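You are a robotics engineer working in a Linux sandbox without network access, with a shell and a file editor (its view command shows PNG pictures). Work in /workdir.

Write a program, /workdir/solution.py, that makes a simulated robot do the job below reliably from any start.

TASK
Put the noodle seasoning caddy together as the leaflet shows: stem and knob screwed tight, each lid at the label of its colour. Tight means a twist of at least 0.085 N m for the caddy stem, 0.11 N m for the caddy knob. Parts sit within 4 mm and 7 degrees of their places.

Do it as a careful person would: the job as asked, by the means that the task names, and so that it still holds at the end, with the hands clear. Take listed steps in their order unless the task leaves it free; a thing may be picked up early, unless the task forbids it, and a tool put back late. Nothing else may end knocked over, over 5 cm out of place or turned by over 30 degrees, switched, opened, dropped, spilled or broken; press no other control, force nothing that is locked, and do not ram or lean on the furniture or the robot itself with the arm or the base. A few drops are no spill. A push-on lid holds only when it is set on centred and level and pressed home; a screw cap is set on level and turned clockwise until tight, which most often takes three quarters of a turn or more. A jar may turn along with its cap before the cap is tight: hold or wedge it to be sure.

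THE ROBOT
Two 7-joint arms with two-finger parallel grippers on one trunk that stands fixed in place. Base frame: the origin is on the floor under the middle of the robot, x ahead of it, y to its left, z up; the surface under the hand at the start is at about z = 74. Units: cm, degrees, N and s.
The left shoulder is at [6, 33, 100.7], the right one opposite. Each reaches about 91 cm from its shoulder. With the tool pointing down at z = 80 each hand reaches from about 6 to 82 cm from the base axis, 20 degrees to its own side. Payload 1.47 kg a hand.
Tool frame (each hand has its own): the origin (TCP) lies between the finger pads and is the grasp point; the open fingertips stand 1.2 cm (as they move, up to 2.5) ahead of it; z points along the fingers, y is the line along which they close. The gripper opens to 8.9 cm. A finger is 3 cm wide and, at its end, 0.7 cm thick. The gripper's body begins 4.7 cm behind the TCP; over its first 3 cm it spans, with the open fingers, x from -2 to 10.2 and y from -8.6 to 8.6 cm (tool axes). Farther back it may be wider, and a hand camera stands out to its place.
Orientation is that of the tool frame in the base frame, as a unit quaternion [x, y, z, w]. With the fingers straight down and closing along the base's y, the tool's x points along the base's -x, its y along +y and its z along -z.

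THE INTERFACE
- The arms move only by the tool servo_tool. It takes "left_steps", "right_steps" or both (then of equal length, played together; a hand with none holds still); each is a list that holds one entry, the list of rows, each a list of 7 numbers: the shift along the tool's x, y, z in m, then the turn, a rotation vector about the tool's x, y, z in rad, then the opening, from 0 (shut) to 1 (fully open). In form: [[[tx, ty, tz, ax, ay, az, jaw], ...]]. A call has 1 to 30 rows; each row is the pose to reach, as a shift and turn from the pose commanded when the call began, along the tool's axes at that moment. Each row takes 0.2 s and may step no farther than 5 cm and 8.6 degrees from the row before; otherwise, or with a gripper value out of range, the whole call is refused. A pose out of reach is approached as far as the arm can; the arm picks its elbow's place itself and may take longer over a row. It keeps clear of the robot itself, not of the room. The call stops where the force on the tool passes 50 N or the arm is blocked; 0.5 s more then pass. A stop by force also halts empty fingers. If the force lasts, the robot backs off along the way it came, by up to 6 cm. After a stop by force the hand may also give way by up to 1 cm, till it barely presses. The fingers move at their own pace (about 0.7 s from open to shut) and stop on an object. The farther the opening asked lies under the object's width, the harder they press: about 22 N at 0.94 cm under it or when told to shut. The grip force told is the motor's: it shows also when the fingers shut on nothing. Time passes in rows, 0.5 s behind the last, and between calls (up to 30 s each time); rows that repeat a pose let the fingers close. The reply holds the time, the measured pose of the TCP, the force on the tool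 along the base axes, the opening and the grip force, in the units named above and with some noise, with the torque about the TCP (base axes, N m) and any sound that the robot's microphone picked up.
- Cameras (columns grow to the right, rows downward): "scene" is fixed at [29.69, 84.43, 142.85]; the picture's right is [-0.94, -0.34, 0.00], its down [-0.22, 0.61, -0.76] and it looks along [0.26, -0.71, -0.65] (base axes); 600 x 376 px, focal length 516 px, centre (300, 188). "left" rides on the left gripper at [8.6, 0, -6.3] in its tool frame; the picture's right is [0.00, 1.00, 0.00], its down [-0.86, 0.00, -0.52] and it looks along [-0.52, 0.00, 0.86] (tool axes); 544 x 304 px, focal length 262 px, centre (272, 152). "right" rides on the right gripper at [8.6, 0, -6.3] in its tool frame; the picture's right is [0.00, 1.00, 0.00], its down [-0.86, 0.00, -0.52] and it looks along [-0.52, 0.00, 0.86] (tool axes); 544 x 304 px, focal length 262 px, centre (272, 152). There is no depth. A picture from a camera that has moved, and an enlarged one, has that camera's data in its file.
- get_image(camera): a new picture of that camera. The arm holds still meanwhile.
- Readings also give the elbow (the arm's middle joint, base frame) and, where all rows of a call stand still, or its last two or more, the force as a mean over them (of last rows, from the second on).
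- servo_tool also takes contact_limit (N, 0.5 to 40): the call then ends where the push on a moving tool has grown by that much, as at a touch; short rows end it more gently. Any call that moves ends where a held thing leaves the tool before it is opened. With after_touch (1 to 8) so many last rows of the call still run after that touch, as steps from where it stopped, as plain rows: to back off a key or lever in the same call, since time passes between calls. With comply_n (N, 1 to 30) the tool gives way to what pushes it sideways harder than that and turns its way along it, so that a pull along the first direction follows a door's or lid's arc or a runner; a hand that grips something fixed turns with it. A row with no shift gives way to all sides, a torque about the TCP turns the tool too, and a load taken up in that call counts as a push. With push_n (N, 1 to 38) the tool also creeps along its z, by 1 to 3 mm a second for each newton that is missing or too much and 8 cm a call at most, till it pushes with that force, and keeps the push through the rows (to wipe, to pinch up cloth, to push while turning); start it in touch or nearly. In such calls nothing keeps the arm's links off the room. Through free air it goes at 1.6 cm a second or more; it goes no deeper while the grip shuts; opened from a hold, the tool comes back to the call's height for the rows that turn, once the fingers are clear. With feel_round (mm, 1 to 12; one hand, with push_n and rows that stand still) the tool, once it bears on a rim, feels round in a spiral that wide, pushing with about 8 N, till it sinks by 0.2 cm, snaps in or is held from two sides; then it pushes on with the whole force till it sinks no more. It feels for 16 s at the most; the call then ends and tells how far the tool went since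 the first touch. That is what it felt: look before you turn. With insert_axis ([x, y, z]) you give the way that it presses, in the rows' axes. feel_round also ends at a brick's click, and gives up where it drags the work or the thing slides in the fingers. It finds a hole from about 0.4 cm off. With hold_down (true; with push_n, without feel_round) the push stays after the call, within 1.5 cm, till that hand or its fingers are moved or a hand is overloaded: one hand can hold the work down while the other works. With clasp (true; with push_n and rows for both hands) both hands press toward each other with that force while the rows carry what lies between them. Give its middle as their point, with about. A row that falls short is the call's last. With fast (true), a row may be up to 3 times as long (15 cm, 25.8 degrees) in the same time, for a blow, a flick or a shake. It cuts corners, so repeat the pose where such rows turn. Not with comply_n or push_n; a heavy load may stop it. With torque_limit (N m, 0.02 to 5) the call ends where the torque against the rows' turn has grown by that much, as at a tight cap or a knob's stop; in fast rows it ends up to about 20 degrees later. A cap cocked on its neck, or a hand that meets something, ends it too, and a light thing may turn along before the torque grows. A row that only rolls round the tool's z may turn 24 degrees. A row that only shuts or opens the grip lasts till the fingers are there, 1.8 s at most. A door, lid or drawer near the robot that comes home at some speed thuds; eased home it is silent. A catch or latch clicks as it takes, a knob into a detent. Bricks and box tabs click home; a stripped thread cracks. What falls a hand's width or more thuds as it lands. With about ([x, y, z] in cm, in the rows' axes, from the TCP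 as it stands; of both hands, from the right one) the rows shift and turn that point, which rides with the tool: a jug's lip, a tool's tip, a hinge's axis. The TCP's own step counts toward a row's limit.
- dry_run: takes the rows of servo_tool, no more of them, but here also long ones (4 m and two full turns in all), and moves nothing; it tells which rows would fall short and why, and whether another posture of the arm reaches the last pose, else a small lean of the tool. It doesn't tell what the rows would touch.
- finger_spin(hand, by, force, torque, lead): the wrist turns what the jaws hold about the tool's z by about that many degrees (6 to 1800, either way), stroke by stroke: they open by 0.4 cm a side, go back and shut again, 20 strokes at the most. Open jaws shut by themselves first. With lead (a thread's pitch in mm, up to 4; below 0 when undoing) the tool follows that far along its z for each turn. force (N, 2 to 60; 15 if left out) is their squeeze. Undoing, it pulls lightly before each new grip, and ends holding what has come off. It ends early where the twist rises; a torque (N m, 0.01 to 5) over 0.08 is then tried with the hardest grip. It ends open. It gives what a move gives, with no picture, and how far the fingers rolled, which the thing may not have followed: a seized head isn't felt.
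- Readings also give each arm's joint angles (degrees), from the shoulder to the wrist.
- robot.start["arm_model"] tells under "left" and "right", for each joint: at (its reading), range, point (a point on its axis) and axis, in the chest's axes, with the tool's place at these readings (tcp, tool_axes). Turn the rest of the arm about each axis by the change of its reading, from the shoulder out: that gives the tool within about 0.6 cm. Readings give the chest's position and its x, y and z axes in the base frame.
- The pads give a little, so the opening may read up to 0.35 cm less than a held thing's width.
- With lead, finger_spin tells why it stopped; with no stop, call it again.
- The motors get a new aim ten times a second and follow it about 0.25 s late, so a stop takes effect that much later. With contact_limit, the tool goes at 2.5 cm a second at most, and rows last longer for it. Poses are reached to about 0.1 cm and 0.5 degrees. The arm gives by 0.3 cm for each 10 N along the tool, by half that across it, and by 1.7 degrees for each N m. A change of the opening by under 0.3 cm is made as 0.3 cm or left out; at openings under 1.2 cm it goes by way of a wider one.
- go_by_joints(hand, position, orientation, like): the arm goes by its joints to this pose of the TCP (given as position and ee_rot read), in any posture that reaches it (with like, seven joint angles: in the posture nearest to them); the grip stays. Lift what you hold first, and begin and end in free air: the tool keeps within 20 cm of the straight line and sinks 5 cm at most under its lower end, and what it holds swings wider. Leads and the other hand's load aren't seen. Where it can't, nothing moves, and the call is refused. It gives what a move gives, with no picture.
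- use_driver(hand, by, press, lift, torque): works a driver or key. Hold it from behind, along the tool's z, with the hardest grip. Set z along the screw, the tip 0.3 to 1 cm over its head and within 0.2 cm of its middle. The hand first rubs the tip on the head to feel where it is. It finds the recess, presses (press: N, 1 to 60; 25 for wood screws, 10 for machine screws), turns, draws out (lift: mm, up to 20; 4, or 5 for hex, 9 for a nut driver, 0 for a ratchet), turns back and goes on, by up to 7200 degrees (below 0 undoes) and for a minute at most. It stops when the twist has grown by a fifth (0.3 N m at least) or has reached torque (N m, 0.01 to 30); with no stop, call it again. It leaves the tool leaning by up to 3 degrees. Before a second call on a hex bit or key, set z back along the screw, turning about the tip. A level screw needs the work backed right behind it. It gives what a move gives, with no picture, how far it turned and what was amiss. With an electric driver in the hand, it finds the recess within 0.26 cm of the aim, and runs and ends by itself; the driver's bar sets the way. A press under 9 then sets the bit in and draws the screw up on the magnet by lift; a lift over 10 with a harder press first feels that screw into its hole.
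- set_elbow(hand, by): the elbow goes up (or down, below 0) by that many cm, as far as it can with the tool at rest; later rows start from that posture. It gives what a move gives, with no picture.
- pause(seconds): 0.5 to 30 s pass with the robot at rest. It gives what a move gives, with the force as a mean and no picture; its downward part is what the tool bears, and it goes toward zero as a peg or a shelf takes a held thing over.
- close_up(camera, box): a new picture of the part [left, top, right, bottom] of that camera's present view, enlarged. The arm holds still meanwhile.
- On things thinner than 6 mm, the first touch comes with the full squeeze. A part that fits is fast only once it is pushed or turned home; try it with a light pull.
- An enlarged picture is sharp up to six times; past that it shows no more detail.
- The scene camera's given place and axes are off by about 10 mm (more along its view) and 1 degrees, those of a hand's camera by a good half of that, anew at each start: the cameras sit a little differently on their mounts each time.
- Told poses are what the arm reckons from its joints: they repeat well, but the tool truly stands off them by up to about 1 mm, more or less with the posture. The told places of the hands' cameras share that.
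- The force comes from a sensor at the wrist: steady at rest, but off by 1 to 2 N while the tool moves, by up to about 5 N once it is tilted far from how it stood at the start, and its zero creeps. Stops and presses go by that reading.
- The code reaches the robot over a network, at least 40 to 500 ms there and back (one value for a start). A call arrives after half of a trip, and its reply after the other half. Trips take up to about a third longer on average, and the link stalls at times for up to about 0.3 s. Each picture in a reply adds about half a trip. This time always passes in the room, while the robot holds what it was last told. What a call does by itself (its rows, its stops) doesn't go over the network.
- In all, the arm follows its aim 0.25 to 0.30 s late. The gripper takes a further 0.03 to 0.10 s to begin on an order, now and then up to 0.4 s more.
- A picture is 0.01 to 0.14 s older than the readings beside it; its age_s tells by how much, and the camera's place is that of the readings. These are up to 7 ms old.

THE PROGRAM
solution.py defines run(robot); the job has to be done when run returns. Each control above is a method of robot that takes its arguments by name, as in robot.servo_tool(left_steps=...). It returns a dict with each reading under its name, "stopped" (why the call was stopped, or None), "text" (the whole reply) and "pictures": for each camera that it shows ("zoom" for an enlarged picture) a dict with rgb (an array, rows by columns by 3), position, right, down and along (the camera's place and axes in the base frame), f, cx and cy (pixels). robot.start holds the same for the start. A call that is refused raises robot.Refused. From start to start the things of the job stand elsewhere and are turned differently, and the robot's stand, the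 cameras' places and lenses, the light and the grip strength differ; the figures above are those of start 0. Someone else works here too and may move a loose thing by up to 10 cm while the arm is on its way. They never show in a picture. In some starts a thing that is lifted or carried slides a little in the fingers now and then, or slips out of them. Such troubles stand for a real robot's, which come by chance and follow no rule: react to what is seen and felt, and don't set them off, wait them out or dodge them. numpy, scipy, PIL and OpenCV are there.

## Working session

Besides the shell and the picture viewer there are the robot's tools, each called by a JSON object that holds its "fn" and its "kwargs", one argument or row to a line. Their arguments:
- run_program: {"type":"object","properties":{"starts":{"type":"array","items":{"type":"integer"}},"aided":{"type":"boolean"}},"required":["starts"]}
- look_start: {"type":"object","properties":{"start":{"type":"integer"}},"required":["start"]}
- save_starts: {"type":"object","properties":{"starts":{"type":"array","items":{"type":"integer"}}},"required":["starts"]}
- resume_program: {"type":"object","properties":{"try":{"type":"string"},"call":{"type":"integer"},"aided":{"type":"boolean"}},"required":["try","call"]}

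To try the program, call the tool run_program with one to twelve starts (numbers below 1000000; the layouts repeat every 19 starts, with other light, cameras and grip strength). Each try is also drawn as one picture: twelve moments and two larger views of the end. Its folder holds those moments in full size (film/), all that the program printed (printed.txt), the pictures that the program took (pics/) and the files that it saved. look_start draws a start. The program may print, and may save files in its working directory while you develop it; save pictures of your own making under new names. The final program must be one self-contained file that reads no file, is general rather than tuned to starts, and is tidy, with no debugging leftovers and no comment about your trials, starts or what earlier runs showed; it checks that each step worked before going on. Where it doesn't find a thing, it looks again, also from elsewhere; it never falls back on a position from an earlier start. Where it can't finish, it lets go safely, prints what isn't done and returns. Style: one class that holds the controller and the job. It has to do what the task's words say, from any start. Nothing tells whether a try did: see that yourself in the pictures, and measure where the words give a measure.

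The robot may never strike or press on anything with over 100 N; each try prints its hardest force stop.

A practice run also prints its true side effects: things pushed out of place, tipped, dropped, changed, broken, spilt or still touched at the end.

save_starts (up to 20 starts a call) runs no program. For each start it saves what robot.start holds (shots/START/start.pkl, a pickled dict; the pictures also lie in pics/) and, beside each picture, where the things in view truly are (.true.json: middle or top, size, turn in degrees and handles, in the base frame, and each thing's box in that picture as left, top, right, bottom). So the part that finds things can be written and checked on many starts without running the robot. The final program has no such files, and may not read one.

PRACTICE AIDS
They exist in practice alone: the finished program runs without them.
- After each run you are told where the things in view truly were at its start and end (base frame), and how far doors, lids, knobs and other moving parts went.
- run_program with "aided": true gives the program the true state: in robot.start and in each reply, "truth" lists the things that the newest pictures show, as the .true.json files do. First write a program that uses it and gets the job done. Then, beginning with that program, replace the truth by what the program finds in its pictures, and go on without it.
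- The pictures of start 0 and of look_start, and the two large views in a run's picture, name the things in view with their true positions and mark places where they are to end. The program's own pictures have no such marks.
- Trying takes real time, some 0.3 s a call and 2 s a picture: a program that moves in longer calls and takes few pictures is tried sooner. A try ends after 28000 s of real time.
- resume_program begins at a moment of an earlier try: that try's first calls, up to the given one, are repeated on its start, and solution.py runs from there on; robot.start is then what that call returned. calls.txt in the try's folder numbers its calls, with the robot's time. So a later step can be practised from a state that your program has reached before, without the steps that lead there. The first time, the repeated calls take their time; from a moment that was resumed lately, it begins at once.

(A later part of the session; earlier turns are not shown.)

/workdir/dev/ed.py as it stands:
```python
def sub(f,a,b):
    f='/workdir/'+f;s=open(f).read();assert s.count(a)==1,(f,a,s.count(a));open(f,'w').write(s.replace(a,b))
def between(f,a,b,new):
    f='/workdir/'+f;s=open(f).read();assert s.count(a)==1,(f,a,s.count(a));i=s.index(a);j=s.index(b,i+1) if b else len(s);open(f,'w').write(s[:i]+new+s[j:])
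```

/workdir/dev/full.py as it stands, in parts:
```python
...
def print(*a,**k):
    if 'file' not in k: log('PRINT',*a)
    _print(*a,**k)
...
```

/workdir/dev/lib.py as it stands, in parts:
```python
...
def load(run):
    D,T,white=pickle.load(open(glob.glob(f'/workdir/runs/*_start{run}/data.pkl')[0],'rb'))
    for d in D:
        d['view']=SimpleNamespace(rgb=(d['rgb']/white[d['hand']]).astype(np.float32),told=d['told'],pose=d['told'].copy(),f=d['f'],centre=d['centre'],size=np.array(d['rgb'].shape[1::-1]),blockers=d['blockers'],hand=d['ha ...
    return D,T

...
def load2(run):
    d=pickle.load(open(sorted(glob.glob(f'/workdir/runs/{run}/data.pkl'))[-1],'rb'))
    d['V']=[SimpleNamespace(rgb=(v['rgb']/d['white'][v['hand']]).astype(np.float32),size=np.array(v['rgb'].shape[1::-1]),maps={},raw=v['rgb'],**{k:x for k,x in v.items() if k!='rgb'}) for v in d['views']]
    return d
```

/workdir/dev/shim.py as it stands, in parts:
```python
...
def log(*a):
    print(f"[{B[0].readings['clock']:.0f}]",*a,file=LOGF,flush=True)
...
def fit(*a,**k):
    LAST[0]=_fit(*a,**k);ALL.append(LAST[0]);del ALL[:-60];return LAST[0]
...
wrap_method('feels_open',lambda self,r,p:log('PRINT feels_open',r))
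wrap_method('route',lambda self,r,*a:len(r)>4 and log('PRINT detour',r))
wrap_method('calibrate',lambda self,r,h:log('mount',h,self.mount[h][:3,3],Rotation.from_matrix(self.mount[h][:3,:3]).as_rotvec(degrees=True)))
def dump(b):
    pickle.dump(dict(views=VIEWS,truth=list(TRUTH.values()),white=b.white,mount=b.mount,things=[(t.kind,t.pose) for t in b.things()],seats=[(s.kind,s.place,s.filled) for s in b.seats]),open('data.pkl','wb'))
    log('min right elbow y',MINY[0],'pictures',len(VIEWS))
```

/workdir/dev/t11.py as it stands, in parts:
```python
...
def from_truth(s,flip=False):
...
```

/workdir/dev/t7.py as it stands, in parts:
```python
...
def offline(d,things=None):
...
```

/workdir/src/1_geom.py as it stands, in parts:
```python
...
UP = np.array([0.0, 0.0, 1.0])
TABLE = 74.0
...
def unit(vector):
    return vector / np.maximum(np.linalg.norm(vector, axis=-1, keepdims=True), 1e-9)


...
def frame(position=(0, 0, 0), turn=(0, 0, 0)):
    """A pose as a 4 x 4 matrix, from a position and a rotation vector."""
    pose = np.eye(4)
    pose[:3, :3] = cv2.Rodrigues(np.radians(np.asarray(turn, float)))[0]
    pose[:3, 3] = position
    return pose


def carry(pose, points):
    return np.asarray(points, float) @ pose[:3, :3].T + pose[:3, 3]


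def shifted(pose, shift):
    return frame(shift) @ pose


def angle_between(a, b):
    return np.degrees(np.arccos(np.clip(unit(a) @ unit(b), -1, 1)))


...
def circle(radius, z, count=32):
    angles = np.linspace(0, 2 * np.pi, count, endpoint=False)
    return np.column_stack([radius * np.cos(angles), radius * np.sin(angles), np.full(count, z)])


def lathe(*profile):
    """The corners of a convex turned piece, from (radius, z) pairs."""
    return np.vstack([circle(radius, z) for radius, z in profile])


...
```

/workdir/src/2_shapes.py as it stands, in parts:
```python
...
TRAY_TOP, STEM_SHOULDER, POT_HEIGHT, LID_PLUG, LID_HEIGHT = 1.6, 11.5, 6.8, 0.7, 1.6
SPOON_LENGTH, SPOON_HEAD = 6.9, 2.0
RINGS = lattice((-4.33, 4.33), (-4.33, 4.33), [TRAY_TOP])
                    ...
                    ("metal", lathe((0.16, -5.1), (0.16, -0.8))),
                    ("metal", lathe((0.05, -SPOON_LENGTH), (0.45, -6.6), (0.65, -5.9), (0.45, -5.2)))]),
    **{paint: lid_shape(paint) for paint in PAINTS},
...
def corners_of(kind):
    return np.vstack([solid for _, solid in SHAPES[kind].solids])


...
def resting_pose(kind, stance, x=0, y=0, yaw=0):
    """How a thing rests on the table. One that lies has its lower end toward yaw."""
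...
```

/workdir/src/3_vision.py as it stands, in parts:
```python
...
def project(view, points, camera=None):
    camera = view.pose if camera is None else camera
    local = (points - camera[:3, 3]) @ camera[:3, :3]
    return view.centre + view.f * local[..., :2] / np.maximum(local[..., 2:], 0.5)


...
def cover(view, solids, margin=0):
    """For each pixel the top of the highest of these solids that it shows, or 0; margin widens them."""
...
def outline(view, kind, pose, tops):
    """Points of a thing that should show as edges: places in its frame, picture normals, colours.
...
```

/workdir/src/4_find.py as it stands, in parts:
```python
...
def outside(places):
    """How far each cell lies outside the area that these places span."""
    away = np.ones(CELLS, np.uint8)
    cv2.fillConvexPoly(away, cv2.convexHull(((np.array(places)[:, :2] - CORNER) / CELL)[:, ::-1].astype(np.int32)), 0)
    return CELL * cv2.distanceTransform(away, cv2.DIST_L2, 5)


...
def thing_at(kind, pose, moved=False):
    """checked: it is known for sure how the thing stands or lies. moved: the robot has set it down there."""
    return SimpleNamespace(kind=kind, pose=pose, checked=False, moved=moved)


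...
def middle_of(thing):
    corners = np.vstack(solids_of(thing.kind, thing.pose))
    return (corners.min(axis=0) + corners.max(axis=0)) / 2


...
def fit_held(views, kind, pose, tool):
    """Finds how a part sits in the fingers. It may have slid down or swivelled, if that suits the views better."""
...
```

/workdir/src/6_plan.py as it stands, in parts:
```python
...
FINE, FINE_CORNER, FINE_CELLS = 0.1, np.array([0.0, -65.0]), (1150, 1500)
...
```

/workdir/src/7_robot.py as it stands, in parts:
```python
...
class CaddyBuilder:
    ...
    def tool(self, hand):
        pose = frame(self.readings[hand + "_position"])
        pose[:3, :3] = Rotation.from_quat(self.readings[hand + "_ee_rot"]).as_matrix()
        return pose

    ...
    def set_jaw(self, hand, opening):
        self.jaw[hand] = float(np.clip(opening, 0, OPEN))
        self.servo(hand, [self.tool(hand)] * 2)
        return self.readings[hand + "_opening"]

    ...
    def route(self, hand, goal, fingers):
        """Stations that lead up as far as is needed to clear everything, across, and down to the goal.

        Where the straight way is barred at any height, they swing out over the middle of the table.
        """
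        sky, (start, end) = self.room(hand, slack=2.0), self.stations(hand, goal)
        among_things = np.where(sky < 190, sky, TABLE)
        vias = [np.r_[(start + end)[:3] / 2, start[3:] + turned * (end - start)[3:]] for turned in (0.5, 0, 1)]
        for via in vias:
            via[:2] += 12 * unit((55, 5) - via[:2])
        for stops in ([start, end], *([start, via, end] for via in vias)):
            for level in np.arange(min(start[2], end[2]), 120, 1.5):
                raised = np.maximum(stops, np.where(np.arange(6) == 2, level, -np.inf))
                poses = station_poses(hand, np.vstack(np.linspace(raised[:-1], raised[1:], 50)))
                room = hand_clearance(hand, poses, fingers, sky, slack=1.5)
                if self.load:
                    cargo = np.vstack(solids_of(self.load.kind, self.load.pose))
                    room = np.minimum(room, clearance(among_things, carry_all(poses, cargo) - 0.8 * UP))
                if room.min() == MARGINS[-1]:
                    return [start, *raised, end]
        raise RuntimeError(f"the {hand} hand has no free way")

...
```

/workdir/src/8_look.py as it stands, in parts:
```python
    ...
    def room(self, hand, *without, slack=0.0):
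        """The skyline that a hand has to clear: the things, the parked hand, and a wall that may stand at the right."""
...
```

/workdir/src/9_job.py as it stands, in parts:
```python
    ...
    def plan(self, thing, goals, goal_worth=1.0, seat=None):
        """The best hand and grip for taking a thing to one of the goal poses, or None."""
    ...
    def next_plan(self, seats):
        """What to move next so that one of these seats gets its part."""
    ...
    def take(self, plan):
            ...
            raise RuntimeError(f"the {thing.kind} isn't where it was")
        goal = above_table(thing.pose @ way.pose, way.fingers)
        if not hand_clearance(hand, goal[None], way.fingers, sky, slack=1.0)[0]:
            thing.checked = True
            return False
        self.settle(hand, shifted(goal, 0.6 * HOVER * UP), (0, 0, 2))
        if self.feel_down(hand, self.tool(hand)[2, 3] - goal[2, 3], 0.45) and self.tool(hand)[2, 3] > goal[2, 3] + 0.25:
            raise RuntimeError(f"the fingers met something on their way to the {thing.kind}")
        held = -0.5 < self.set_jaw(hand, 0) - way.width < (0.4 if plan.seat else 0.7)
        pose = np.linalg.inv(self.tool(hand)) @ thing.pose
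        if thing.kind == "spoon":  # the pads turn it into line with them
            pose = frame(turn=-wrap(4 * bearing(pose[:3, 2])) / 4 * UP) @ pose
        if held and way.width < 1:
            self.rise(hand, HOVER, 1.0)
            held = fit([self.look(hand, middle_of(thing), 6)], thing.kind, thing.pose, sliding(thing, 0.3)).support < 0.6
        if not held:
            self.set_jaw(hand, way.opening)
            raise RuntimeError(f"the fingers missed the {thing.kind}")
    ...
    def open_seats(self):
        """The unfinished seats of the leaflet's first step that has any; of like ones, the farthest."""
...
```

View /workdir/v/b.png

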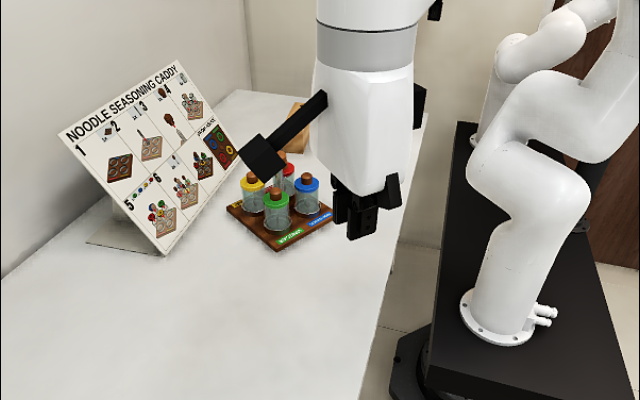

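```bash
cd /workdir && python - <<'E'
import sys;sys.path.insert(0,'dev')
from ed import *
sub('src/9_job.py','''        held = -0.5 < self.set_jaw(hand, 0) - way.width < (0.4 if plan.seat else 0.7)
''','''        held = abs(self.set_jaw(hand, 0) - way.width) < (0.45 if plan.seat else 0.9)
''')
sub('src/7_robot.py','''                    return [start, *raised, end]
''','''                    legs = np.linspace(raised[:-1], raised[1:], 3 if hand == "right" else 1, endpoint=False, axis=1)
                    return [start, *legs.reshape(-1, 6), raised[-1], end]
''')
sub('src/7_robot.py','''they swing out over the middle of the table.
''','''they swing out over the middle of the table.
        The right hand gets more of them, so that its elbow is set before it has drifted far.
''')
sub('dev/shim.py',"len(r)>4 and log('PRINT detour',r)","len(r)>(4 if a[0]=='left' else 6) and log('detour',r[-1])")
E
cat > dev/t32.py <<'E'
import sys;sys.path.insert(0,'dev')
from lib import *
out=[]
for f in sorted(glob.glob('runs/01[79]*/data.pkl')+glob.glob('runs/02[1-9]*/data.pkl')):
    d=load2(f.split('/')[1]);V=d['V']
    for i,v in enumerate(V):
        if v.load and v.load[0]=='spoon' and v.zoom and v.truth and (v.tool@v.load[1])[2,2]>.9 and not(V[i-1].load and V[i-1].zoom and abs(V[i-1].clock-v.clock)<1):
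            pose=v.tool@v.load[1];c=carry(pose,(0,0,-2.45))
            L=[t for t in v.truth if 'spoon' in t['name'] and 'block' not in t['name']]
            if not L:continue
            t=min(L,key=lambda t:np.linalg.norm(t['centre']-c))
            if np.linalg.norm(t['centre']-c)>3:continue
            first=not V[i-1].load
            out.append(SimpleNamespace(name=f.split('/')[1]+f':{i}',raw=v.raw,white=d['white'][v.hand],first=first,t=t,v={k:x for k,x in vars(v).items() if k not in('rgb','raw','things','truth')}))
pickle.dump(out,open('dev/held.pkl','wb'));print(len(out),out[0].t)
E
python dev/t32.py
cat > dev/t33.py <<'E'
import sys;sys.path.insert(0,'dev')
from lib import *
H=pickle.load(open('dev/held.pkl','rb'))
def view(h):return SimpleNamespace(rgb=np.minimum(h.raw/h.white,250/h.white.max()).astype(np.float32),**h.v)
def err(h,pose):return h.v['tool'][:3,:3].T@(carry(pose,(0,0,-2.45))-h.t['centre'])
if __name__=='__main__':
  for h in H:
    if not h.first:continue
    v=view(h);pose=v.tool@v.load[1];tool=v.tool
    axes, lever = tool[:3, :3].T, pose[:3, 3] - carry(tool, (0, 0, 1.5))
    slides, turns = np.hstack([axes * [[0.2], [0.08], [0.2]], 0 * axes]), axes * [[0.6], [2.5], [0.6]]
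    swivels = np.vstack([slides, np.hstack([np.cross(np.radians(turns), lever), turns])])
    a=fit([v],'spoon',pose,swivels);r=fit_held([v],'spoon',pose,tool)
    hz=lambda p:np.linalg.norm((carry(p,(0,0,-2.45))-h.t['centre'])[:2])
    print(h.name,v.hand[0],'prior',err(h,pose),'plain',err(h,a.pose),f'{a.proof:.2f}','held',err(h,r.pose),f'{r.proof:.2f} hz {hz(pose):.2f} {hz(a.pose):.2f} {hz(r.pose):.2f} tilt {h.t["tilt"]:.0f} {angle_between(r.pose[:3,2],UP):.0f}')
E
python dev/t33.py
```

```text
195 {'name': 'stopper spoon', 'centre': [49.2, 20.3, 90.6], 'size': [2.5, 2.5, 8.9], 'yaw': -124.0, 'tilt': 3, 'foot_top_z': [86.1, 95.2]}
017_start10:74 l prior [-0.12  0.04 -0.01] plain [ 0.22  0.03 -0.02] 0.54 held [ 0.22  0.05 -0.02] 0.59 hz 0.08 0.17 0.16 tilt 3 4
017_start10:80 l prior [ 0.03 -0.03 -0.08] plain [ 0.25  0.05 -0.08] 0.56 held [ 0.23  0.05 -0.07] 0.60 hz 0.08 0.23 0.21 tilt 2 2
017_start10:90 l prior [ 0.   -0.03 -0.14] plain [ 0.21 -0.04 -0.03] 0.74 held [ 0.21 -0.04 -0.03] 0.74 hz 0.11 0.16 0.16 tilt 1 1
017_start10:124 l prior [ 0.09 -0.04  0.08] plain [0.15 0.02 0.08] 0.64 held [0.14 0.02 0.08] 0.67 hz 0.04 0.04 0.04 tilt 0 0
017_start11:79 l prior [-0.15 -0.05 -0.05] plain [ 0.17 -0.02 -0.07] 0.54 held [ 0.17 -0.02 -0.07] 0.54 hz 0.10 0.18 0.18 tilt 3 4
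017_start11:90 l prior [-0.04 -0.06 -0.13] plain [ 0.17 -0.03 -0.13] 0.69 held [ 0.17 -0.03 -0.13] 0.69 hz 0.08 0.21 0.21 tilt 0 0
017_start11:95 r prior [-0.11 -0.06 -0.24] plain [ 0.22  0.05 -0.39] 0.51 held [ 0.22  0.05 -0.39] 0.51 hz 0.10 0.43 0.43 tilt 1 1
017_start11:105 l prior [-0.12  0.06 -0.05] plain [ 0.15  0.   -0.12] 0.68 held [ 0.15  0.   -0.12] 0.68 hz 0.07 0.19 0.19 tilt 1 2
017_start13:74 r prior [ 0.06 -0.07 -0.09] plain [ 0.18  0.23 -0.09] 0.59 held [ 0.18  0.23 -0.1 ] 0.61 hz 0.13 0.29 0.30 tilt 1 1
017_start13:79 l prior [-0.03  0.03 -0.05] plain [ 0.2  -0.08 -0.01] 0.66 held [ 0.2  -0.08 -0.02] 0.68 hz 0.03 0.18 0.18 tilt 2 3
017_start13:89 l prior [ 0.08 -0.03 -0.21] plain [ 0.26 -0.05 -0.04] 0.70 held [ 0.26 -0.05 -0.04] 0.70 hz 0.21 0.20 0.20 tilt 2 2
017_start13:99 l prior [-0.16 -0.03 -0.07] plain [ 0.17 -0.06 -0.18] 0.73 held [ 0.17 -0.06 -0.18] 0.73 hz 0.08 0.25 0.25 tilt 2 2
017_start5:74 l prior [ 0.01 -0.1  -0.19] plain [ 0.22 -0.11 -0.13] 0.59 held [ 0.22 -0.11 -0.13] 0.59 hz 0.17 0.28 0.28 tilt 2 2
017_start5:104 l prior [ 0.09 -0.08 -0.16] plain [ 0.3  -0.05 -0.15] 0.59 held [ 0.3  -0.05 -0.15] 0.59 hz 0.20 0.31 0.31 tilt 2 1
017_start5:126 l prior [-0.14  0.04 -0.03] plain [ 0.15  0.03 -0.08] 0.63 held [ 0.15  0.03 -0.08] 0.63 hz 0.07 0.17 0.17 tilt 1 2
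017_start5:131 l prior [-0.08 -0.03 -0.06] plain [ 0.28  0.   -0.1 ] 0.73 held [ 0.28  0.   -0.1 ] 0.73 hz 0.03 0.27 0.27 tilt 2 1
017_start8:79 l prior [-0.02  0.    0.15] plain [ 0.25 -0.07 -0.12] 0.74 held [ 0.25 -0.07 -0.12] 0.74 hz 0.11 0.27 0.27 tilt 3 3
017_start8:90 l prior [0.05 0.04 0.  ] plain [ 0.27 -0.07 -0.15] 0.59 held [ 0.27 -0.07 -0.14] 0.62 hz 0.05 0.30 0.29 tilt 0 1
017_start8:100 l prior [-0.04 -0.03 -0.05] plain [ 0.15 -0.1  -0.14] 0.69 held [ 0.15 -0.1  -0.14] 0.69 hz 0.03 0.23 0.23 tilt 0 1
017_start8:110 l prior [-0.11  0.   -0.02] plain [ 0.25 -0.03 -0.04] 0.67 held [ 0.25 -0.03 -0.04] 0.67 hz 0.08 0.24 0.24 tilt 2 2
017_start9:74 l prior [-0.04 -0.09 -0.03] plain [ 0.27  0.   -0.13] 0.60 held [ 0.27 -0.01 -0.14] 0.62 hz 0.09 0.28 0.28 tilt 1 0
017_start9:79 l prior [-0.13 -0.03 -0.04] plain [ 0.2   0.06 -0.18] 0.71 held [ 0.2   0.06 -0.18] 0.71 hz 0.06 0.27 0.27 tilt 2 2
017_start9:89 l prior [-0.16 -0.01 -0.12] plain [ 0.18  0.06 -0.18] 0.65 held [ 0.18  0.06 -0.18] 0.67 hz 0.02 0.26 0.27 tilt 1 1
017_start9:99 l prior [ 0.33 -0.05 -0.43] plain [ 0.24  0.06 -0.16] 0.75 held [ 0.22  0.06 -0.14] 0.80 hz 0.54 0.28 0.26 tilt 10 10
019_start14:74 l prior [-0.12  0.05 -0.06] plain [0.08 0.08 0.09] 0.62 held [0.08 0.08 0.09] 0.62 hz 0.09 0.08 0.08 tilt 1 5
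019_start14:86 l prior [-0.14 -0.03  0.03] plain [ 0.13  0.06 -0.14] 0.58 held [ 0.13  0.06 -0.14] 0.58 hz 0.11 0.20 0.20 tilt 1 1
019_start14:108 l prior [ 0.03 -0.02 -0.04] plain [ 0.19  0.08 -0.13] 0.53 held [ 0.19  0.08 -0.13] 0.53 hz 0.06 0.23 0.23 tilt 2 2
019_start14:118 r prior [-0.09  0.01  0.16] plain [ 0.12 -0.02 -0.26] 0.69 held [ 0.13 -0.02 -0.27] 0.75 hz 0.18 0.26 0.28 tilt 2 2
019_start17:120 l prior [-0.14  0.04 -0.12] plain [ 0.1  -0.02 -0.12] 0.58 held [ 0.1  -0.02 -0.12] 0.58 hz 0.04 0.16 0.16 tilt 1 2
019_start17:130 l prior [-0.06 -0.11 -0.06] plain [ 0.12 -0.06 -0.  ] 0.70 held [ 0.12 -0.06 -0.  ] 0.70 hz 0.11 0.11 0.11 tilt 1 0
019_start17:140 l prior [-0.11  0.03 -0.06] plain [ 0.07  0.03 -0.04] 0.72 held [ 0.07  0.03 -0.04] 0.72 hz 0.05 0.08 0.08 tilt 0 1
019_start17:162 l prior [ 0.    0.01 -0.09] plain [ 0.12 -0.02  0.04] 0.64 held [ 0.12 -0.02  0.04] 0.64 hz 0.06 0.07 0.07 tilt 1 1
019_start18:86 l prior [-0.18 -0.02 -0.14] plain [ 0.24 -0.08 -0.18] 0.72 held [ 0.24 -0.08 -0.18] 0.72 hz 0.05 0.31 0.31 tilt 1 2
019_start18:96 l prior [-0.04 -0.14 -0.09] plain [ 0.22 -0.07 -0.23] 0.64 held [ 0.22 -0.07 -0.23] 0.64 hz 0.15 0.32 0.32 tilt 1 1
019_start18:106 l prior [-0.11 -0.1  -0.06] plain [ 0.18 -0.08 -0.19] 0.77 held [ 0.18 -0.08 -0.19] 0.77 hz 0.10 0.28 0.28 tilt 0 0
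019_start18:116 l prior [-0.09  0.06 -0.11] plain [ 0.2  -0.01 -0.22] 0.67 held [ 0.2  -0.01 -0.22] 0.67 hz 0.06 0.29 0.29 tilt 0 0
019_start3:91 l prior [-0.04  0.01 -0.1 ] plain [ 0.19 -0.   -0.09] 0.70 held [ 0.19 -0.   -0.09] 0.70 hz 0.05 0.20 0.20 tilt 1 1
019_start3:96 l prior [-0.06  0.02 -0.15] plain [ 0.18 -0.03 -0.09] 0.67 held [ 0.18 -0.03 -0.09] 0.67 hz 0.06 0.20 0.20 tilt 1 1
019_start3:101 l prior [-0.   -0.14 -0.01] plain [ 0.24 -0.02 -0.06] 0.66 held [ 0.24 -0.02 -0.06] 0.66 hz 0.14 0.22 0.22 tilt 1 1
019_start3:111 l prior [-0.01 -0.05 -0.04] plain [ 0.18 -0.07 -0.14] 0.78 held [ 0.18 -0.07 -0.14] 0.78 hz 0.06 0.23 0.23 tilt 1 1
021_start21:74 r prior [ 0.06  0.07 -0.2 ] plain [ 0.3   0.17 -0.3 ] 0.61 held [ 0.26  0.16 -0.29] 0.66 hz 0.19 0.46 0.42 tilt 1 2
021_start21:84 l prior [ 0.04  0.06 -0.31] plain [ 0.23  0.02 -0.07] 0.58 held [ 0.23  0.02 -0.07] 0.58 hz 0.27 0.20 0.20 tilt 2 1
021_start21:106 l prior [-0.21  0.03  0.03] plain [0.2  0.02 0.  ] 0.62 held [0.2  0.02 0.  ] 0.62 hz 0.18 0.15 0.15 tilt 3 2
021_start21:116 l prior [-0.1   0.08 -0.02] plain [ 0.21  0.07 -0.04] 0.67 held [ 0.21  0.07 -0.04] 0.67 hz 0.10 0.18 0.18 tilt 1 1
021_start24:74 l prior [-0.08 -0.01 -0.06] plain [ 0.16 -0.01 -0.17] 0.65 held [ 0.16 -0.01 -0.17] 0.65 hz 0.02 0.23 0.23 tilt 0 0
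021_start24:79 l prior [-0.13 -0.03 -0.11] plain [ 0.18 -0.   -0.17] 0.67 held [ 0.18 -0.   -0.17] 0.69 hz 0.04 0.25 0.25 tilt 0 1
021_start24:89 l prior [-0.01 -0.01 -0.1 ] plain [ 0.17 -0.02 -0.18] 0.79 held [ 0.17 -0.02 -0.18] 0.79 hz 0.06 0.25 0.25 tilt 1 0
021_start24:99 l prior [-0.11 -0.13 -0.09] plain [ 0.26 -0.09 -0.15] 0.66 held [ 0.26 -0.09 -0.15] 0.66 hz 0.13 0.30 0.30 tilt 0 1
021_start25:104 r prior [ 0.07 -0.08  0.14] plain [-0.08 -0.08  0.  ] 0.75 held [-0.08 -0.08  0.  ] 0.75 hz 0.09 0.11 0.11 tilt 2 2
021_start25:114 l prior [-0.24  0.07 -0.1 ] plain [ 0.08 -0.03 -0.09] 0.52 held [ 0.08 -0.03 -0.09] 0.52 hz 0.13 0.12 0.12 tilt 1 2
021_start25:124 r prior [-0.19 -0.   -0.02] plain [-0.05 -0.11  0.05] 0.74 held [-0.05 -0.11  0.05] 0.74 hz 0.13 0.13 0.13 tilt 2 2
021_start25:172 l prior [-0.14 -0.03  0.01] plain [ 0.18 -0.08 -0.06] 0.50 held [ 0.18 -0.08 -0.06] 0.50 hz 0.11 0.18 0.18 tilt 1 2
021_start27:91 l prior [ 0.05  0.02 -0.13] plain [ 0.24  0.08 -0.07] 0.64 held [ 0.24  0.08 -0.07] 0.64 hz 0.13 0.22 0.22 tilt 1 1
021_start27:101 l prior [-0.01  0.02 -0.12] plain [ 0.27  0.12 -0.12] 0.60 held [ 0.27  0.12 -0.12] 0.60 hz 0.08 0.28 0.28 tilt 1 1
021_start27:111 l prior [-0.07 -0.02 -0.11] plain [ 0.22  0.02 -0.08] 0.67 held [ 0.22  0.02 -0.08] 0.67 hz 0.04 0.20 0.20 tilt 0 0
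021_start27:121 l prior [ 0.08 -0.03 -0.01] plain [ 0.32  0.05 -0.06] 0.63 held [ 0.32  0.05 -0.06] 0.63 hz 0.07 0.28 0.28 tilt 1 1
021_start28:98 l prior [-0.07  0.05 -0.04] plain [ 0.2   0.11 -0.16] 0.59 held [ 0.2   0.11 -0.16] 0.59 hz 0.05 0.27 0.27 tilt 1 2
021_start28:120 l prior [-0.08 -0.05 -0.04] plain [ 0.14  0.06 -0.11] 0.70 held [ 0.14  0.06 -0.11] 0.70 hz 0.06 0.18 0.18 tilt 0 1
021_start28:130 l prior [-0.1   0.02 -0.01] plain [ 0.18  0.15 -0.09] 0.62 held [ 0.18  0.15 -0.09] 0.62 hz 0.07 0.24 0.24 tilt 1 1
021_start28:140 l prior [-0.19  0.05 -0.  ] plain [ 0.07  0.12 -0.11] 0.65 held [ 0.07  0.12 -0.11] 0.65 hz 0.13 0.18 0.18 tilt 0 1
021_start29:74 l prior [-0.13  0.09 -0.06] plain [ 0.17 -0.03 -0.17] 0.63 held [ 0.18 -0.03 -0.17] 0.66 hz 0.10 0.24 0.25 tilt 1 1
021_start29:91 l prior [-0.12  0.04 -0.1 ] plain [ 0.19 -0.04 -0.2 ] 0.59 held [ 0.19 -0.04 -0.2 ] 0.59 hz 0.04 0.28 0.28 tilt 0 1
021_start29:101 l prior [-0.13  0.   -0.14] plain [ 0.13  0.03 -0.26] 0.69 held [ 0.13  0.03 -0.26] 0.69 hz 0.03 0.28 0.28 tilt 1 1
021_start29:135 l prior [-0.16  0.03 -0.1 ] plain [ 0.06 -0.06 -0.2 ] 0.70 held [ 0.06 -0.06 -0.2 ] 0.70 hz 0.04 0.20 0.20 tilt 0 1
021_start30:79 l prior [-0.06 -0.1  -0.02] plain [ 0.05 -0.01  0.07] 0.42 held [ 0.05 -0.01  0.07] 0.42 hz 0.11 0.02 0.02 tilt 2 3
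021_start30:101 l prior [ 0.01 -0.02 -0.03] plain [ 0.17 -0.06 -0.04] 0.69 held [ 0.17 -0.06 -0.04] 0.69 hz 0.04 0.15 0.15 tilt 1 0
021_start30:106 l prior [ 0.04  0.18 -0.08] plain [0.13 0.06 0.  ] 0.51 held [0.13 0.06 0.  ] 0.51 hz 0.19 0.10 0.10 tilt 2 2
021_start30:116 l prior [-0.11 -0.03 -0.06] plain [ 0.08 -0.06 -0.03] 0.74 held [ 0.08 -0.06 -0.03] 0.74 hz 0.05 0.10 0.10 tilt 1 2
021_start32:74 l prior [-0.02  0.01 -0.02] plain [0.12 0.03 0.11] 0.69 held [0.12 0.03 0.11] 0.69 hz 0.01 0.05 0.05 tilt 0 3
021_start32:80 r prior [-0.02 -0.03 -0.15] plain [ 0.04  0.27 -0.18] 0.64 held [ 0.04  0.27 -0.18] 0.64 hz 0.11 0.31 0.31 tilt 1 1
021_start32:85 l prior [-0.02  0.08 -0.18] plain [ 0.23  0.05 -0.17] 0.75 held [ 0.23  0.05 -0.17] 0.75 hz 0.13 0.29 0.29 tilt 1 1
021_start32:95 l prior [ 0.05  0.02 -0.07] plain [ 0.3   0.06 -0.13] 0.71 held [ 0.3   0.06 -0.13] 0.71 hz 0.09 0.30 0.30 tilt 1 0
021_start33:86 l prior [-0.04 -0.03 -0.03] plain [ 0.16 -0.03 -0.02] 0.56 held [-0.34  0.03  0.76] 0.65 hz 0.04 0.15 0.70 tilt 2 4
021_start33:97 l prior [ 0.05 -0.07 -0.05] plain [ 0.17 -0.1  -0.1 ] 0.55 held [ 0.17 -0.1  -0.1 ] 0.55 hz 0.10 0.21 0.21 tilt 0 2
021_start33:107 l prior [-0.08 -0.06 -0.1 ] plain [ 0.12 -0.06 -0.09] 0.63 held [ 0.12 -0.06 -0.09] 0.63 hz 0.07 0.16 0.16 tilt 0 2
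021_start33:117 r prior [-0.04 -0.07 -0.05] plain [ 0.03 -0.12 -0.22] 0.62 held [ 0.03 -0.12 -0.22] 0.62 hz 0.07 0.21 0.21 tilt 2 4
021_start35:82 l prior [-0.12  0.06 -0.05] plain [ 0.18  0.04 -0.05] 0.48 held [ 0.18  0.04 -0.05] 0.48 hz 0.07 0.16 0.16 tilt 2 1
021_start35:92 l prior [-0.09  0.05 -0.06] plain [ 0.22  0.03 -0.16] 0.52 held [ 0.22  0.03 -0.16] 0.52 hz 0.05 0.27 0.27 tilt 1 1
021_start35:102 l prior [-0.15 -0.04 -0.04] plain [ 0.18  0.06 -0.09] 0.70 held [ 0.18  0.06 -0.09] 0.70 hz 0.08 0.19 0.19 tilt 1 2
021_start35:112 l prior [ 0.01 -0.07 -0.06] plain [ 0.26 -0.02 -0.11] 0.61 held [ 0.26 -0.02 -0.11] 0.61 hz 0.09 0.25 0.25 tilt 1 1
023_start28:86 l prior [-0.31  0.12 -0.44] plain [ 0.24  0.15 -0.28] 0.72 held [ 0.24  0.15 -0.28] 0.72 hz 0.18 0.40 0.40 tilt 1 1
023_start28:96 l prior [ 0.04  0.09 -0.35] plain [ 0.19  0.06 -0.18] 0.74 held [ 0.19  0.06 -0.18] 0.74 hz 0.30 0.27 0.27 tilt 4 3
023_start28:107 l prior [-0.09  0.06 -0.06] plain [ 0.21  0.1  -0.18] 0.57 held [ 0.21  0.1  -0.19] 0.59 hz 0.06 0.29 0.30 tilt 0 1
023_start28:117 l prior [-0.1   0.09 -0.05] plain [ 0.18  0.06 -0.14] 0.65 held [ 0.18  0.06 -0.14] 0.65 hz 0.09 0.23 0.23 tilt 1 1
023_start29:86 l prior [-0.04 -0.03 -0.03] plain [ 0.12 -0.03 -0.12] 0.58 held [ 0.12 -0.03 -0.12] 0.58 hz 0.03 0.18 0.18 tilt 1 1
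023_start29:91 l prior [-0.13  0.05 -0.05] plain [ 0.09 -0.03 -0.18] 0.61 held [ 0.09 -0.03 -0.18] 0.61 hz 0.06 0.20 0.20 tilt 2 1
023_start29:102 l prior [-0.09 -0.09 -0.05] plain [ 0.15 -0.02 -0.14] 0.73 held [ 0.15 -0.02 -0.14] 0.73 hz 0.09 0.20 0.20 tilt 1 1
023_start29:139 l prior [-0.08  0.08 -0.08] plain [ 0.1   0.05 -0.2 ] 0.72 held [ 0.1   0.05 -0.2 ] 0.72 hz 0.08 0.22 0.22 tilt 0 1
023_start33:74 l prior [-0.13 -0.05 -0.13] plain [ 0.09  0.01 -0.13] 0.56 held [-0.42  0.06  0.68] 0.59 hz 0.06 0.15 0.72 tilt 2 4
023_start33:85 l prior [-0.02  0.04 -0.09] plain [ 0.11 -0.06 -0.08] 0.68 held [ 0.11 -0.06 -0.08] 0.68 hz 0.07 0.15 0.15 tilt 1 2
023_start33:95 r prior [-0.01  0.02 -0.07] plain [-0.04  0.05 -0.07] 0.65 held [-0.04  0.05 -0.07] 0.65 hz 0.04 0.05 0.05 tilt 2 1
023_start33:106 r prior [ 0.07  0.04 -0.06] plain [ 0.19 -0.11 -0.28] 0.54 held [ 0.19 -0.11 -0.28] 0.57 hz 0.10 0.36 0.35 tilt 1 3
```

```bash
cd /workdir && cat > dev/t34.py <<'E'
import sys;sys.path.insert(0,'dev')
from t33 import *
def new(views, kind, pose, tool):
    axes, lever = tool[:3, :3].T, pose[:3, 3] - carry(tool, (0, 0, 1.5))
    slides, turns = np.hstack([axes * [[0.2], [0.08], [0.2]], 0 * axes]), axes * [[0.6], [2.5], [0.6]]
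    swivels = np.hstack([np.cross(np.radians(turns), lever), turns])
    usual = np.vstack([np.r_[0.2 * pose[:3, 2], 0, 0, 0], slides[1], swivels]) if kind == "spoon" else slides
    result = fit(views, kind, pose, usual)
    for rough, lead in ((usual, 0.02), (3 * np.array([slides[0], slides[2], swivels[1]]), 0.15)):
        starts = [fit(views, kind, shifted(pose, -depth * UP), rough).pose for depth in (0, 0.5, 1.0, 1.5, 2.0)]
        other = max((fit(views, kind, start, usual) for start in starts), key=lambda match: match.proof)
        if other.proof > result.proof + lead:
            result = other
    return result
E=[]
for h in H:
    if not h.first:continue
    v=view(h);pose=v.tool@v.load[1];tool=v.tool
    a=fit_held([v],'spoon',pose,tool);r=new([v],'spoon',pose,tool)
    hz=lambda p:np.linalg.norm((carry(p,(0,0,-2.45))-h.t['centre'])[:2])
    tl=lambda p:angle_between(p[:3,2],UP)-h.t['tilt']
    E.append([hz(pose),hz(a.pose),hz(r.pose),abs(tl(pose)),abs(tl(a.pose)),abs(tl(r.pose)),a.support,r.support])
    if hz(r.pose)>.25 or abs(tl(r.pose))>2.5:print(h.name,v.hand,err(h,r.pose),np.array(E[-1]))
E=np.array(E);print(E.mean(0),E.max(0),E.min(0),sep='\n')
E
python dev/t34.py
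```

```text
017_start11:95 right [ 0.13  0.05 -0.27] [0.1  0.43 0.28 0.82 0.02 2.18 0.7  0.73]
017_start13:74 right [ 0.16  0.23 -0.08] [0.13 0.3  0.28 0.43 0.1  0.27 0.76 0.76]
017_start8:90 left [ 0.2  -0.07 -0.12] [0.05 0.29 0.23 0.41 1.25 3.35 0.82 0.8 ]
019_start14:86 left [ 0.02  0.05 -0.11] [0.11 0.2  0.11 0.65 0.35 2.72 0.77 0.8 ]
019_start18:106 left [ 0.09 -0.07 -0.14] [0.1  0.28 0.18 0.38 0.42 2.82 0.92 0.93]
019_start18:116 left [ 0.11 -0.01 -0.16] [0.06 0.29 0.2  0.33 0.1  2.55 0.88 0.85]
021_start21:74 right [ 0.15  0.16 -0.18] [0.19 0.42 0.28 0.4  0.71 0.6  0.87 0.89]
021_start24:99 left [ 0.17 -0.09 -0.1 ] [0.13 0.3  0.21 0.11 0.53 3.12 0.84 0.84]
021_start28:140 left [ 0.    0.12 -0.06] [0.13 0.18 0.13 0.28 0.77 2.64 0.84 0.9 ]
021_start29:91 left [ 0.12 -0.04 -0.15] [0.04 0.28 0.2  0.39 0.87 2.85 0.84 0.8 ]
021_start29:135 left [ 0.02 -0.06 -0.17] [0.04 0.2  0.16 0.2  0.9  2.52 0.9  0.89]
021_start32:74 left [ 0.3   0.02 -0.08] [0.01 0.05 0.29 0.18 3.47 4.14 0.85 0.88]
021_start32:80 right [ 0.03  0.27 -0.17] [0.11 0.31 0.31 0.77 0.26 0.1  0.83 0.83]
023_start28:86 left [ 0.14  0.16 -0.19] [0.18 0.4  0.29 0.88 0.11 0.57 0.92 0.9 ]
023_start28:107 left [ 0.14  0.1  -0.15] [0.06 0.3  0.23 0.11 1.25 3.53 0.79 0.77]
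023_start29:139 left [ 0.06  0.05 -0.17] [0.08 0.22 0.18 0.03 1.19 2.64 0.92 0.89]
023_start33:106 right [ 0.18 -0.08 -0.28] [0.1  0.35 0.34 0.73 1.89 3.06 0.83 0.81]
[0.09 0.23 0.16 1.08 0.67 1.42 0.86 0.85]
[0.54 0.72 0.34 9.66 3.66 4.14 0.95 0.95]
[0.01 0.02 0.04 0.03 0.01 0.02 0.68 0.69]
```

```bash
cd /workdir && cat > dev/t35.py <<'E'
import sys;sys.path.insert(0,'dev')
from t33 import *
acc=0;n=0
for h in H:
    if not h.first:continue
    v=view(h);pose=v.tool@v.load[1]
    if np.linalg.norm(err(h,pose))>.16 or h.t['tilt']>1:continue
    c=np.array(h.t['centre']);ray=unit((c-v.pose[:3,3])*(1,1,0));side=np.cross(UP,ray)
    a,z=np.meshgrid(np.arange(-2,2,.0125),np.arange(2.6,-7.6,-.0125))
    P=c+2.45*UP+a[...,None]*side+z[...,None]*UP
    u=project(v,P).astype(np.float32);acc=acc+cv2.remap(v.rgb,u,None,cv2.INTER_LINEAR);n+=1
    last=(v,c,side,ray)
im=(np.clip(acc/n*.9,0,1)**.7*255).astype(np.uint8)[...,::-1].copy();print(n)
v,c,side,ray=last;pose=frame(c+2.45*UP);im2=im.copy()
for p,nn,col in outline(v,'spoon',pose,0*cover(v,[])):
    W=carry(pose,p);o=v.pose[:3,3];t=((c-o)@ray)/((W-o)@ray);Q=o+(W-o)*t[:,None]-pose[:3,3]
    for q in Q:cv2.circle(im2,(int((q@side+2)/.0125),int((2.6-q[2])/.0125)),1,(255,0,255),-1)
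cv2.imwrite('v/a.png',np.hstack([im,im2]))
E
python dev/t35.py
```

```text
48
```

View /workdir/v/a.png

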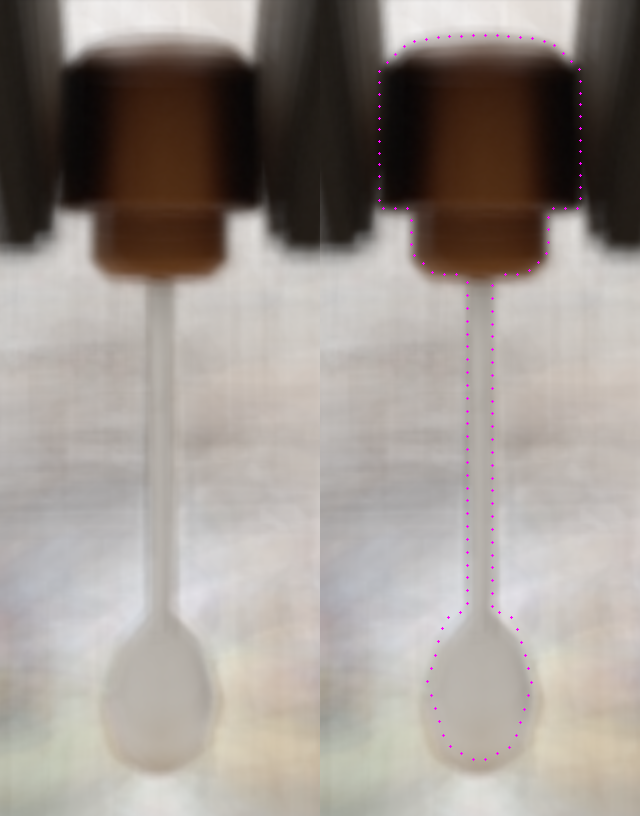

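```bash
cd /workdir && cat dev/t29.py && python - <<'E'
import sys;sys.path.insert(0,'dev')
from ed import *
sub('src/2_shapes.py','lathe((0.05, -SPOON_LENGTH), (0.45, -6.6), (0.65, -5.9), (0.45, -5.2))','lathe((0.2, -SPOON_LENGTH), (0.55, -6.75), (0.73, -6.2), (0.62, -5.65), (0.2, -5.1))')
sub('src/2_shapes.py','SPOON_LENGTH, SPOON_HEAD = 6.9, 2.0','SPOON_LENGTH, SPOON_HEAD = 7.0, 2.0')
E
python dev/t34.py
```

```text
import sys,re;sys.path.insert(0,'dev')
from lib import *
import os
f='dev/insp.pkl';C=pickle.load(open(f,'rb')) if os.path.exists(f) else {}
for r in sorted(glob.glob('runs/01[6-9]_*/data.pkl')+glob.glob('runs/0[2-9]*/data.pkl')):
    n=r.split('/')[1]
    if n in C:continue
    d=load2(n);C[n]=[]
    for l in open(r.replace('data.pkl','log.txt')):
        m=re.search(r'inspect spoon (\d+) lying \[([^\]]*)\]',l)
        if not m or not d['V'][0].truth:continue
        i=int(m.group(1));p=np.array(m.group(2).split(),float);V=d['V'][i-1:i+1]
        if any(gap(p,c[3])<.5 for c in C[n]):continue
        T=[t for v in V for t in v.truth if 'spoon' in t['name'] and 'block' not in t['name']]
        if T:C[n].append((i,V,T,p))
pickle.dump(C,open(f,'wb'))
k=0;out=[]
for n in C:
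  for i,V,T,p in C[n]:
    k+=1
    if k%2!=int(sys.argv[1]):continue
    things=[thing_at(*t) for t in V[0].things];th=min((t for t in things if t.kind=='spoon'),key=lambda t:gap(t.pose[:,3],p))
    r=identify(V,th,hiders_of(th,things));c=carry(r.pose,(0,0,-2.45));t=min(T,key=lambda t:gap(t['centre'],c));e=c-t['centre'];dz=r.pose[2,2]-np.cos(np.radians(t['tilt']))
    out.append([*abs(e),abs(dz),r.support])
    if abs(dz)>.06 or abs(e).max()>.25 or r.support<.68:print(n,i,e,f"axis z {r.pose[2,2]:.2f} true {np.cos(np.radians(t['tilt'])):.2f} support {r.support:.2f}")
print(len(out),np.mean(out,0))
017_start11:95 right [ 0.2   0.05 -0.32] [0.1  0.43 0.37 0.82 0.28 3.49 0.72 0.69]
021_start32:80 right [-0.08  0.26 -0.07] [0.11 0.27 0.26 0.77 1.24 0.9  0.92 0.91]
[0.09 0.14 0.09 1.08 1.32 0.6  0.9  0.88]
[0.54 0.91 0.37 9.66 3.95 3.49 1.   0.98]
[0.01 0.02 0.01 0.03 0.01 0.03 0.68 0.66]
```

```bash
cd /workdir && python - <<'E'
import sys;sys.path.insert(0,'dev')
from ed import *
between('src/4_find.py','''    swivels = np.vstack([slides, np.hstack([np.cross''','''        starts = [fit(views, kind, shifted(pose, -depth''','''    swivels = np.hstack([np.cross(np.radians(turns), lever), turns])
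    usual = np.vstack([np.r_[0.2 * pose[:3, 2], 0, 0, 0], slides[1], swivels]) if kind == "spoon" else slides
    result = fit(views, kind, pose, usual)
    for rough, lead in ((usual, 0.02), (3 * np.array([slides[0], slides[2], swivels[1]]), 0.15)):
''')
s=open('dev/t29.py').read().replace("pickle.dump(C,open(f,'wb'))","if len(sys.argv)<2:pickle.dump(C,open(f,'wb'));sys.exit()").replace("k%2!=int(sys.argv[1])","k%4!=int(sys.argv[1])")
open('dev/t29.py','w').write(s)
E
python dev/t29.py; (timeout 500 python dev/t29.py 0 > /tmp/a.txt 2>&1 & timeout 500 python dev/t29.py 1 > /tmp/b.txt 2>&1; wait); cat /tmp/a.txt /tmp/b.txt
```

```text
016_start10 27 [ 0.28 -0.01 -0.  ] axis z 0.14 true 0.16 support 0.78
52 [0.06 0.09 0.02 0.01 0.83]
017_start9 96 [-0.   -0.02  0.35] axis z 0.00 true 0.14 support 0.71
021_start30 86 [-0.04 -0.01 -0.  ] axis z 0.14 true 0.14 support 0.65
52 [0.07 0.09 0.03 0.02 0.83]
```

```bash
cd /workdir && cat > dev/t36.py <<'E'
import sys;sys.path.insert(0,'dev')
from t11 import *
L={s:from_truth(s) for s in range(19)}
def blk(d):return [p for k,p in d['things'] if k=='block'][-1]
rel=[p[:2,3]-blk(d)[:2,3] for d in L.values() for k,p in d['things'] if k=='spoon']
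if len(sys.argv)<2:
    for s,d in L.items():
        B=blk(d);lf=[p for k,p in d['things'] if k=='leaflet']
        print(s,'block',B[:2,3],'tray',d['things'][0][1][:2,3],'leaf',lf[0][:2,3].round() if lf else None,'gaps',[round(float(np.linalg.norm(np.maximum(abs(carry(np.linalg.inv(B),carry(p,(0,0,.7)))[:2])-(9,3),0))),1) for k,p in d['things'] if k=='spoon'])
    sys.exit()
rng=np.random.default_rng(int(sys.argv[1]));t0=time.time();W=[];bad=[]
while time.time()-t0<float(sys.argv[2]):
    s=rng.integers(19);d=L[s];B=blk(d)
    xy=B[:2,3]+rel[rng.integers(len(rel))]+rng.normal(size=2)*1.5;P=resting_pose('spoon','lying',*xy,rng.uniform(0,360))
    b=offline(d);b.loose=[t for t in b.loose if t.kind in('block','leaflet')]
    for seat in b.seats:seat.filled=seat.done=seat.kind!='spoon'
    sky=b.room('left');sky=np.where(sky<190,sky,TABLE)
    if (sky[0][tuple(((carry(P,corners_of('spoon'))[:,:2]-FINE_CORNER)/FINE).astype(int).T)]>74.3).any():continue
    t=thing_at('spoon',P);b.loose.append(t);b.beyond_parts=outside([middle_of(t)]+[p[:3,3] for k,p in d['things']])
    try:p=b.next_plan(b.open_seats());w=p.worth
    except RuntimeError:w=0
    W.append(w)
    if w<.05:
        bad.append((s,P));print(s,'at',xy.round(1),'head in block',carry(np.linalg.inv(B),carry(P,(0,0,1)))[:2].round(1),'bowl',carry(np.linalg.inv(B),carry(P,(0,0,-6)))[:2].round(1),'block',B[:2,3],f'{w:.2f}',flush=True)
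W=np.array(W);print(len(W),'zero',(W==0).mean(),'<.1',(W<.1).mean(),'<.3',(W<.3).mean());pickle.dump(bad,open(f'dev/bad{sys.argv[1]}.pkl','wb'))
E
python dev/t36.py; (python dev/t36.py 0 450 > /tmp/a.txt 2>&1 & python dev/t36.py 1 450 > /tmp/b.txt 2>&1; wait); cat /tmp/a.txt /tmp/b.txt
```

```text
0 block [ 69.5 -10.5] tray [52.8 23.7] leaf None gaps [11.7, 22.5, 21.1, 4.0]
1 block [69.5 -5.5] tray [57.3 26.2] leaf None gaps [7.2, 1.7, 7.3, 3.4]
2 block [ 54.5 -10.5] tray [43.4 19.4] leaf None gaps [14.5, 6.5, 2.2, 9.9]
3 block [ 56.6 -19.1] tray [48.1 20.3] leaf None gaps [5.8, 8.6, 18.9, 5.4]
4 block [ 64.5 -15.5] tray [48.7 18.6] leaf None gaps [25.3, 17.4, 18.2, 24.7]
5 block [54.5 -5.5] tray [35.6 26.9] leaf None gaps [4.8, 13.1, 4.7, 3.9]
6 block [ 72.5 -20.5] tray [57.2  8.3] leaf [84. 10.] gaps [19.3, 4.7, 4.8, 4.3]
7 block [ 59.5 -20.5] tray [48. 10.] leaf None gaps [26.1, 29.7, 12.1, 5.9]
8 block [ 59.5 -10.5] tray [52.2 18.5] leaf None gaps [33.0, 2.9, 13.5, 5.3]
9 block [ 61.9 -19.3] tray [52.9 17.1] leaf None gaps [12.5, 5.4, 19.5, 1.9]
10 block [ 52.4 -12.1] tray [45.1 25.2] leaf None gaps [29.9, 4.6, 1.8, 24.5]
11 block [ 72.5 -14.6] tray [54.2 28.1] leaf None gaps [3.9, 6.3, 18.5, 18.4]
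12 block [73.2 -7.9] tray [56.7 26.2] leaf None gaps [10.9, 3.4, 14.0, 5.5]
13 block [57.3 -6.6] tray [50.4 27.8] leaf None gaps [8.4, 4.0, 6.4, 3.2]
14 block [ 59.5 -20.5] tray [53.6  9.5] leaf None gaps [21.5, 5.0, 7.2, 4.1]
15 block [ 62.6 -15.8] tray [59.2 14.8] leaf None gaps [6.0, 15.5, 24.3, 9.5]
16 block [ 52.5 -15.6] tray [41.1 22.1] leaf None gaps [15.5, 24.5, 3.9, 2.1]
17 block [69.5 -5.5] tray [58.1 27.9] leaf None gaps [22.5, 8.6, 13.5]
18 block [ 64.5 -20.5] tray [50.4 14. ] leaf [78.  3.] gaps [26.9, 14.7, 5.6]
12 at [79.2 -7.9] head in block [-1.2  6. ] bowl [5.7 6.3] block [73.2 -7.9] 0.00
0 at [75.  -3.6] head in block [-7.7  4.9] bowl [-2.1  9.1] block [ 69.5 -10.5] 0.00
1 at [76.7 -8.4] head in block [2.3 6.4] bowl [ 6.7 11.7] block [69.5 -5.5] 0.00
376 zero 0.007978723404255319 <.1 0.007978723404255319 <.3 0.02925531914893617
1 at [76.9 -6.6] head in block [2.  6.9] bowl [-4.  10.4] block [69.5 -5.5] 0.00
6 at [ 77.7 -14.8] head in block [ 4.8 -4.8] bowl [11.1 -7.5] block [ 72.5 -20.5] 0.00
12 at [ 84.1 -11.2] head in block [ 3.3 11.9] bowl [0.8 5.5] block [73.2 -7.9] 0.00
17 at [74.7 -0.3] head in block [-4.3  5.6] bowl [-10.6   2.7] block [69.5 -5.5] 0.00
335 zero 0.011940298507462687 <.1 0.014925373134328358 <.3 0.05373134328358209
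```

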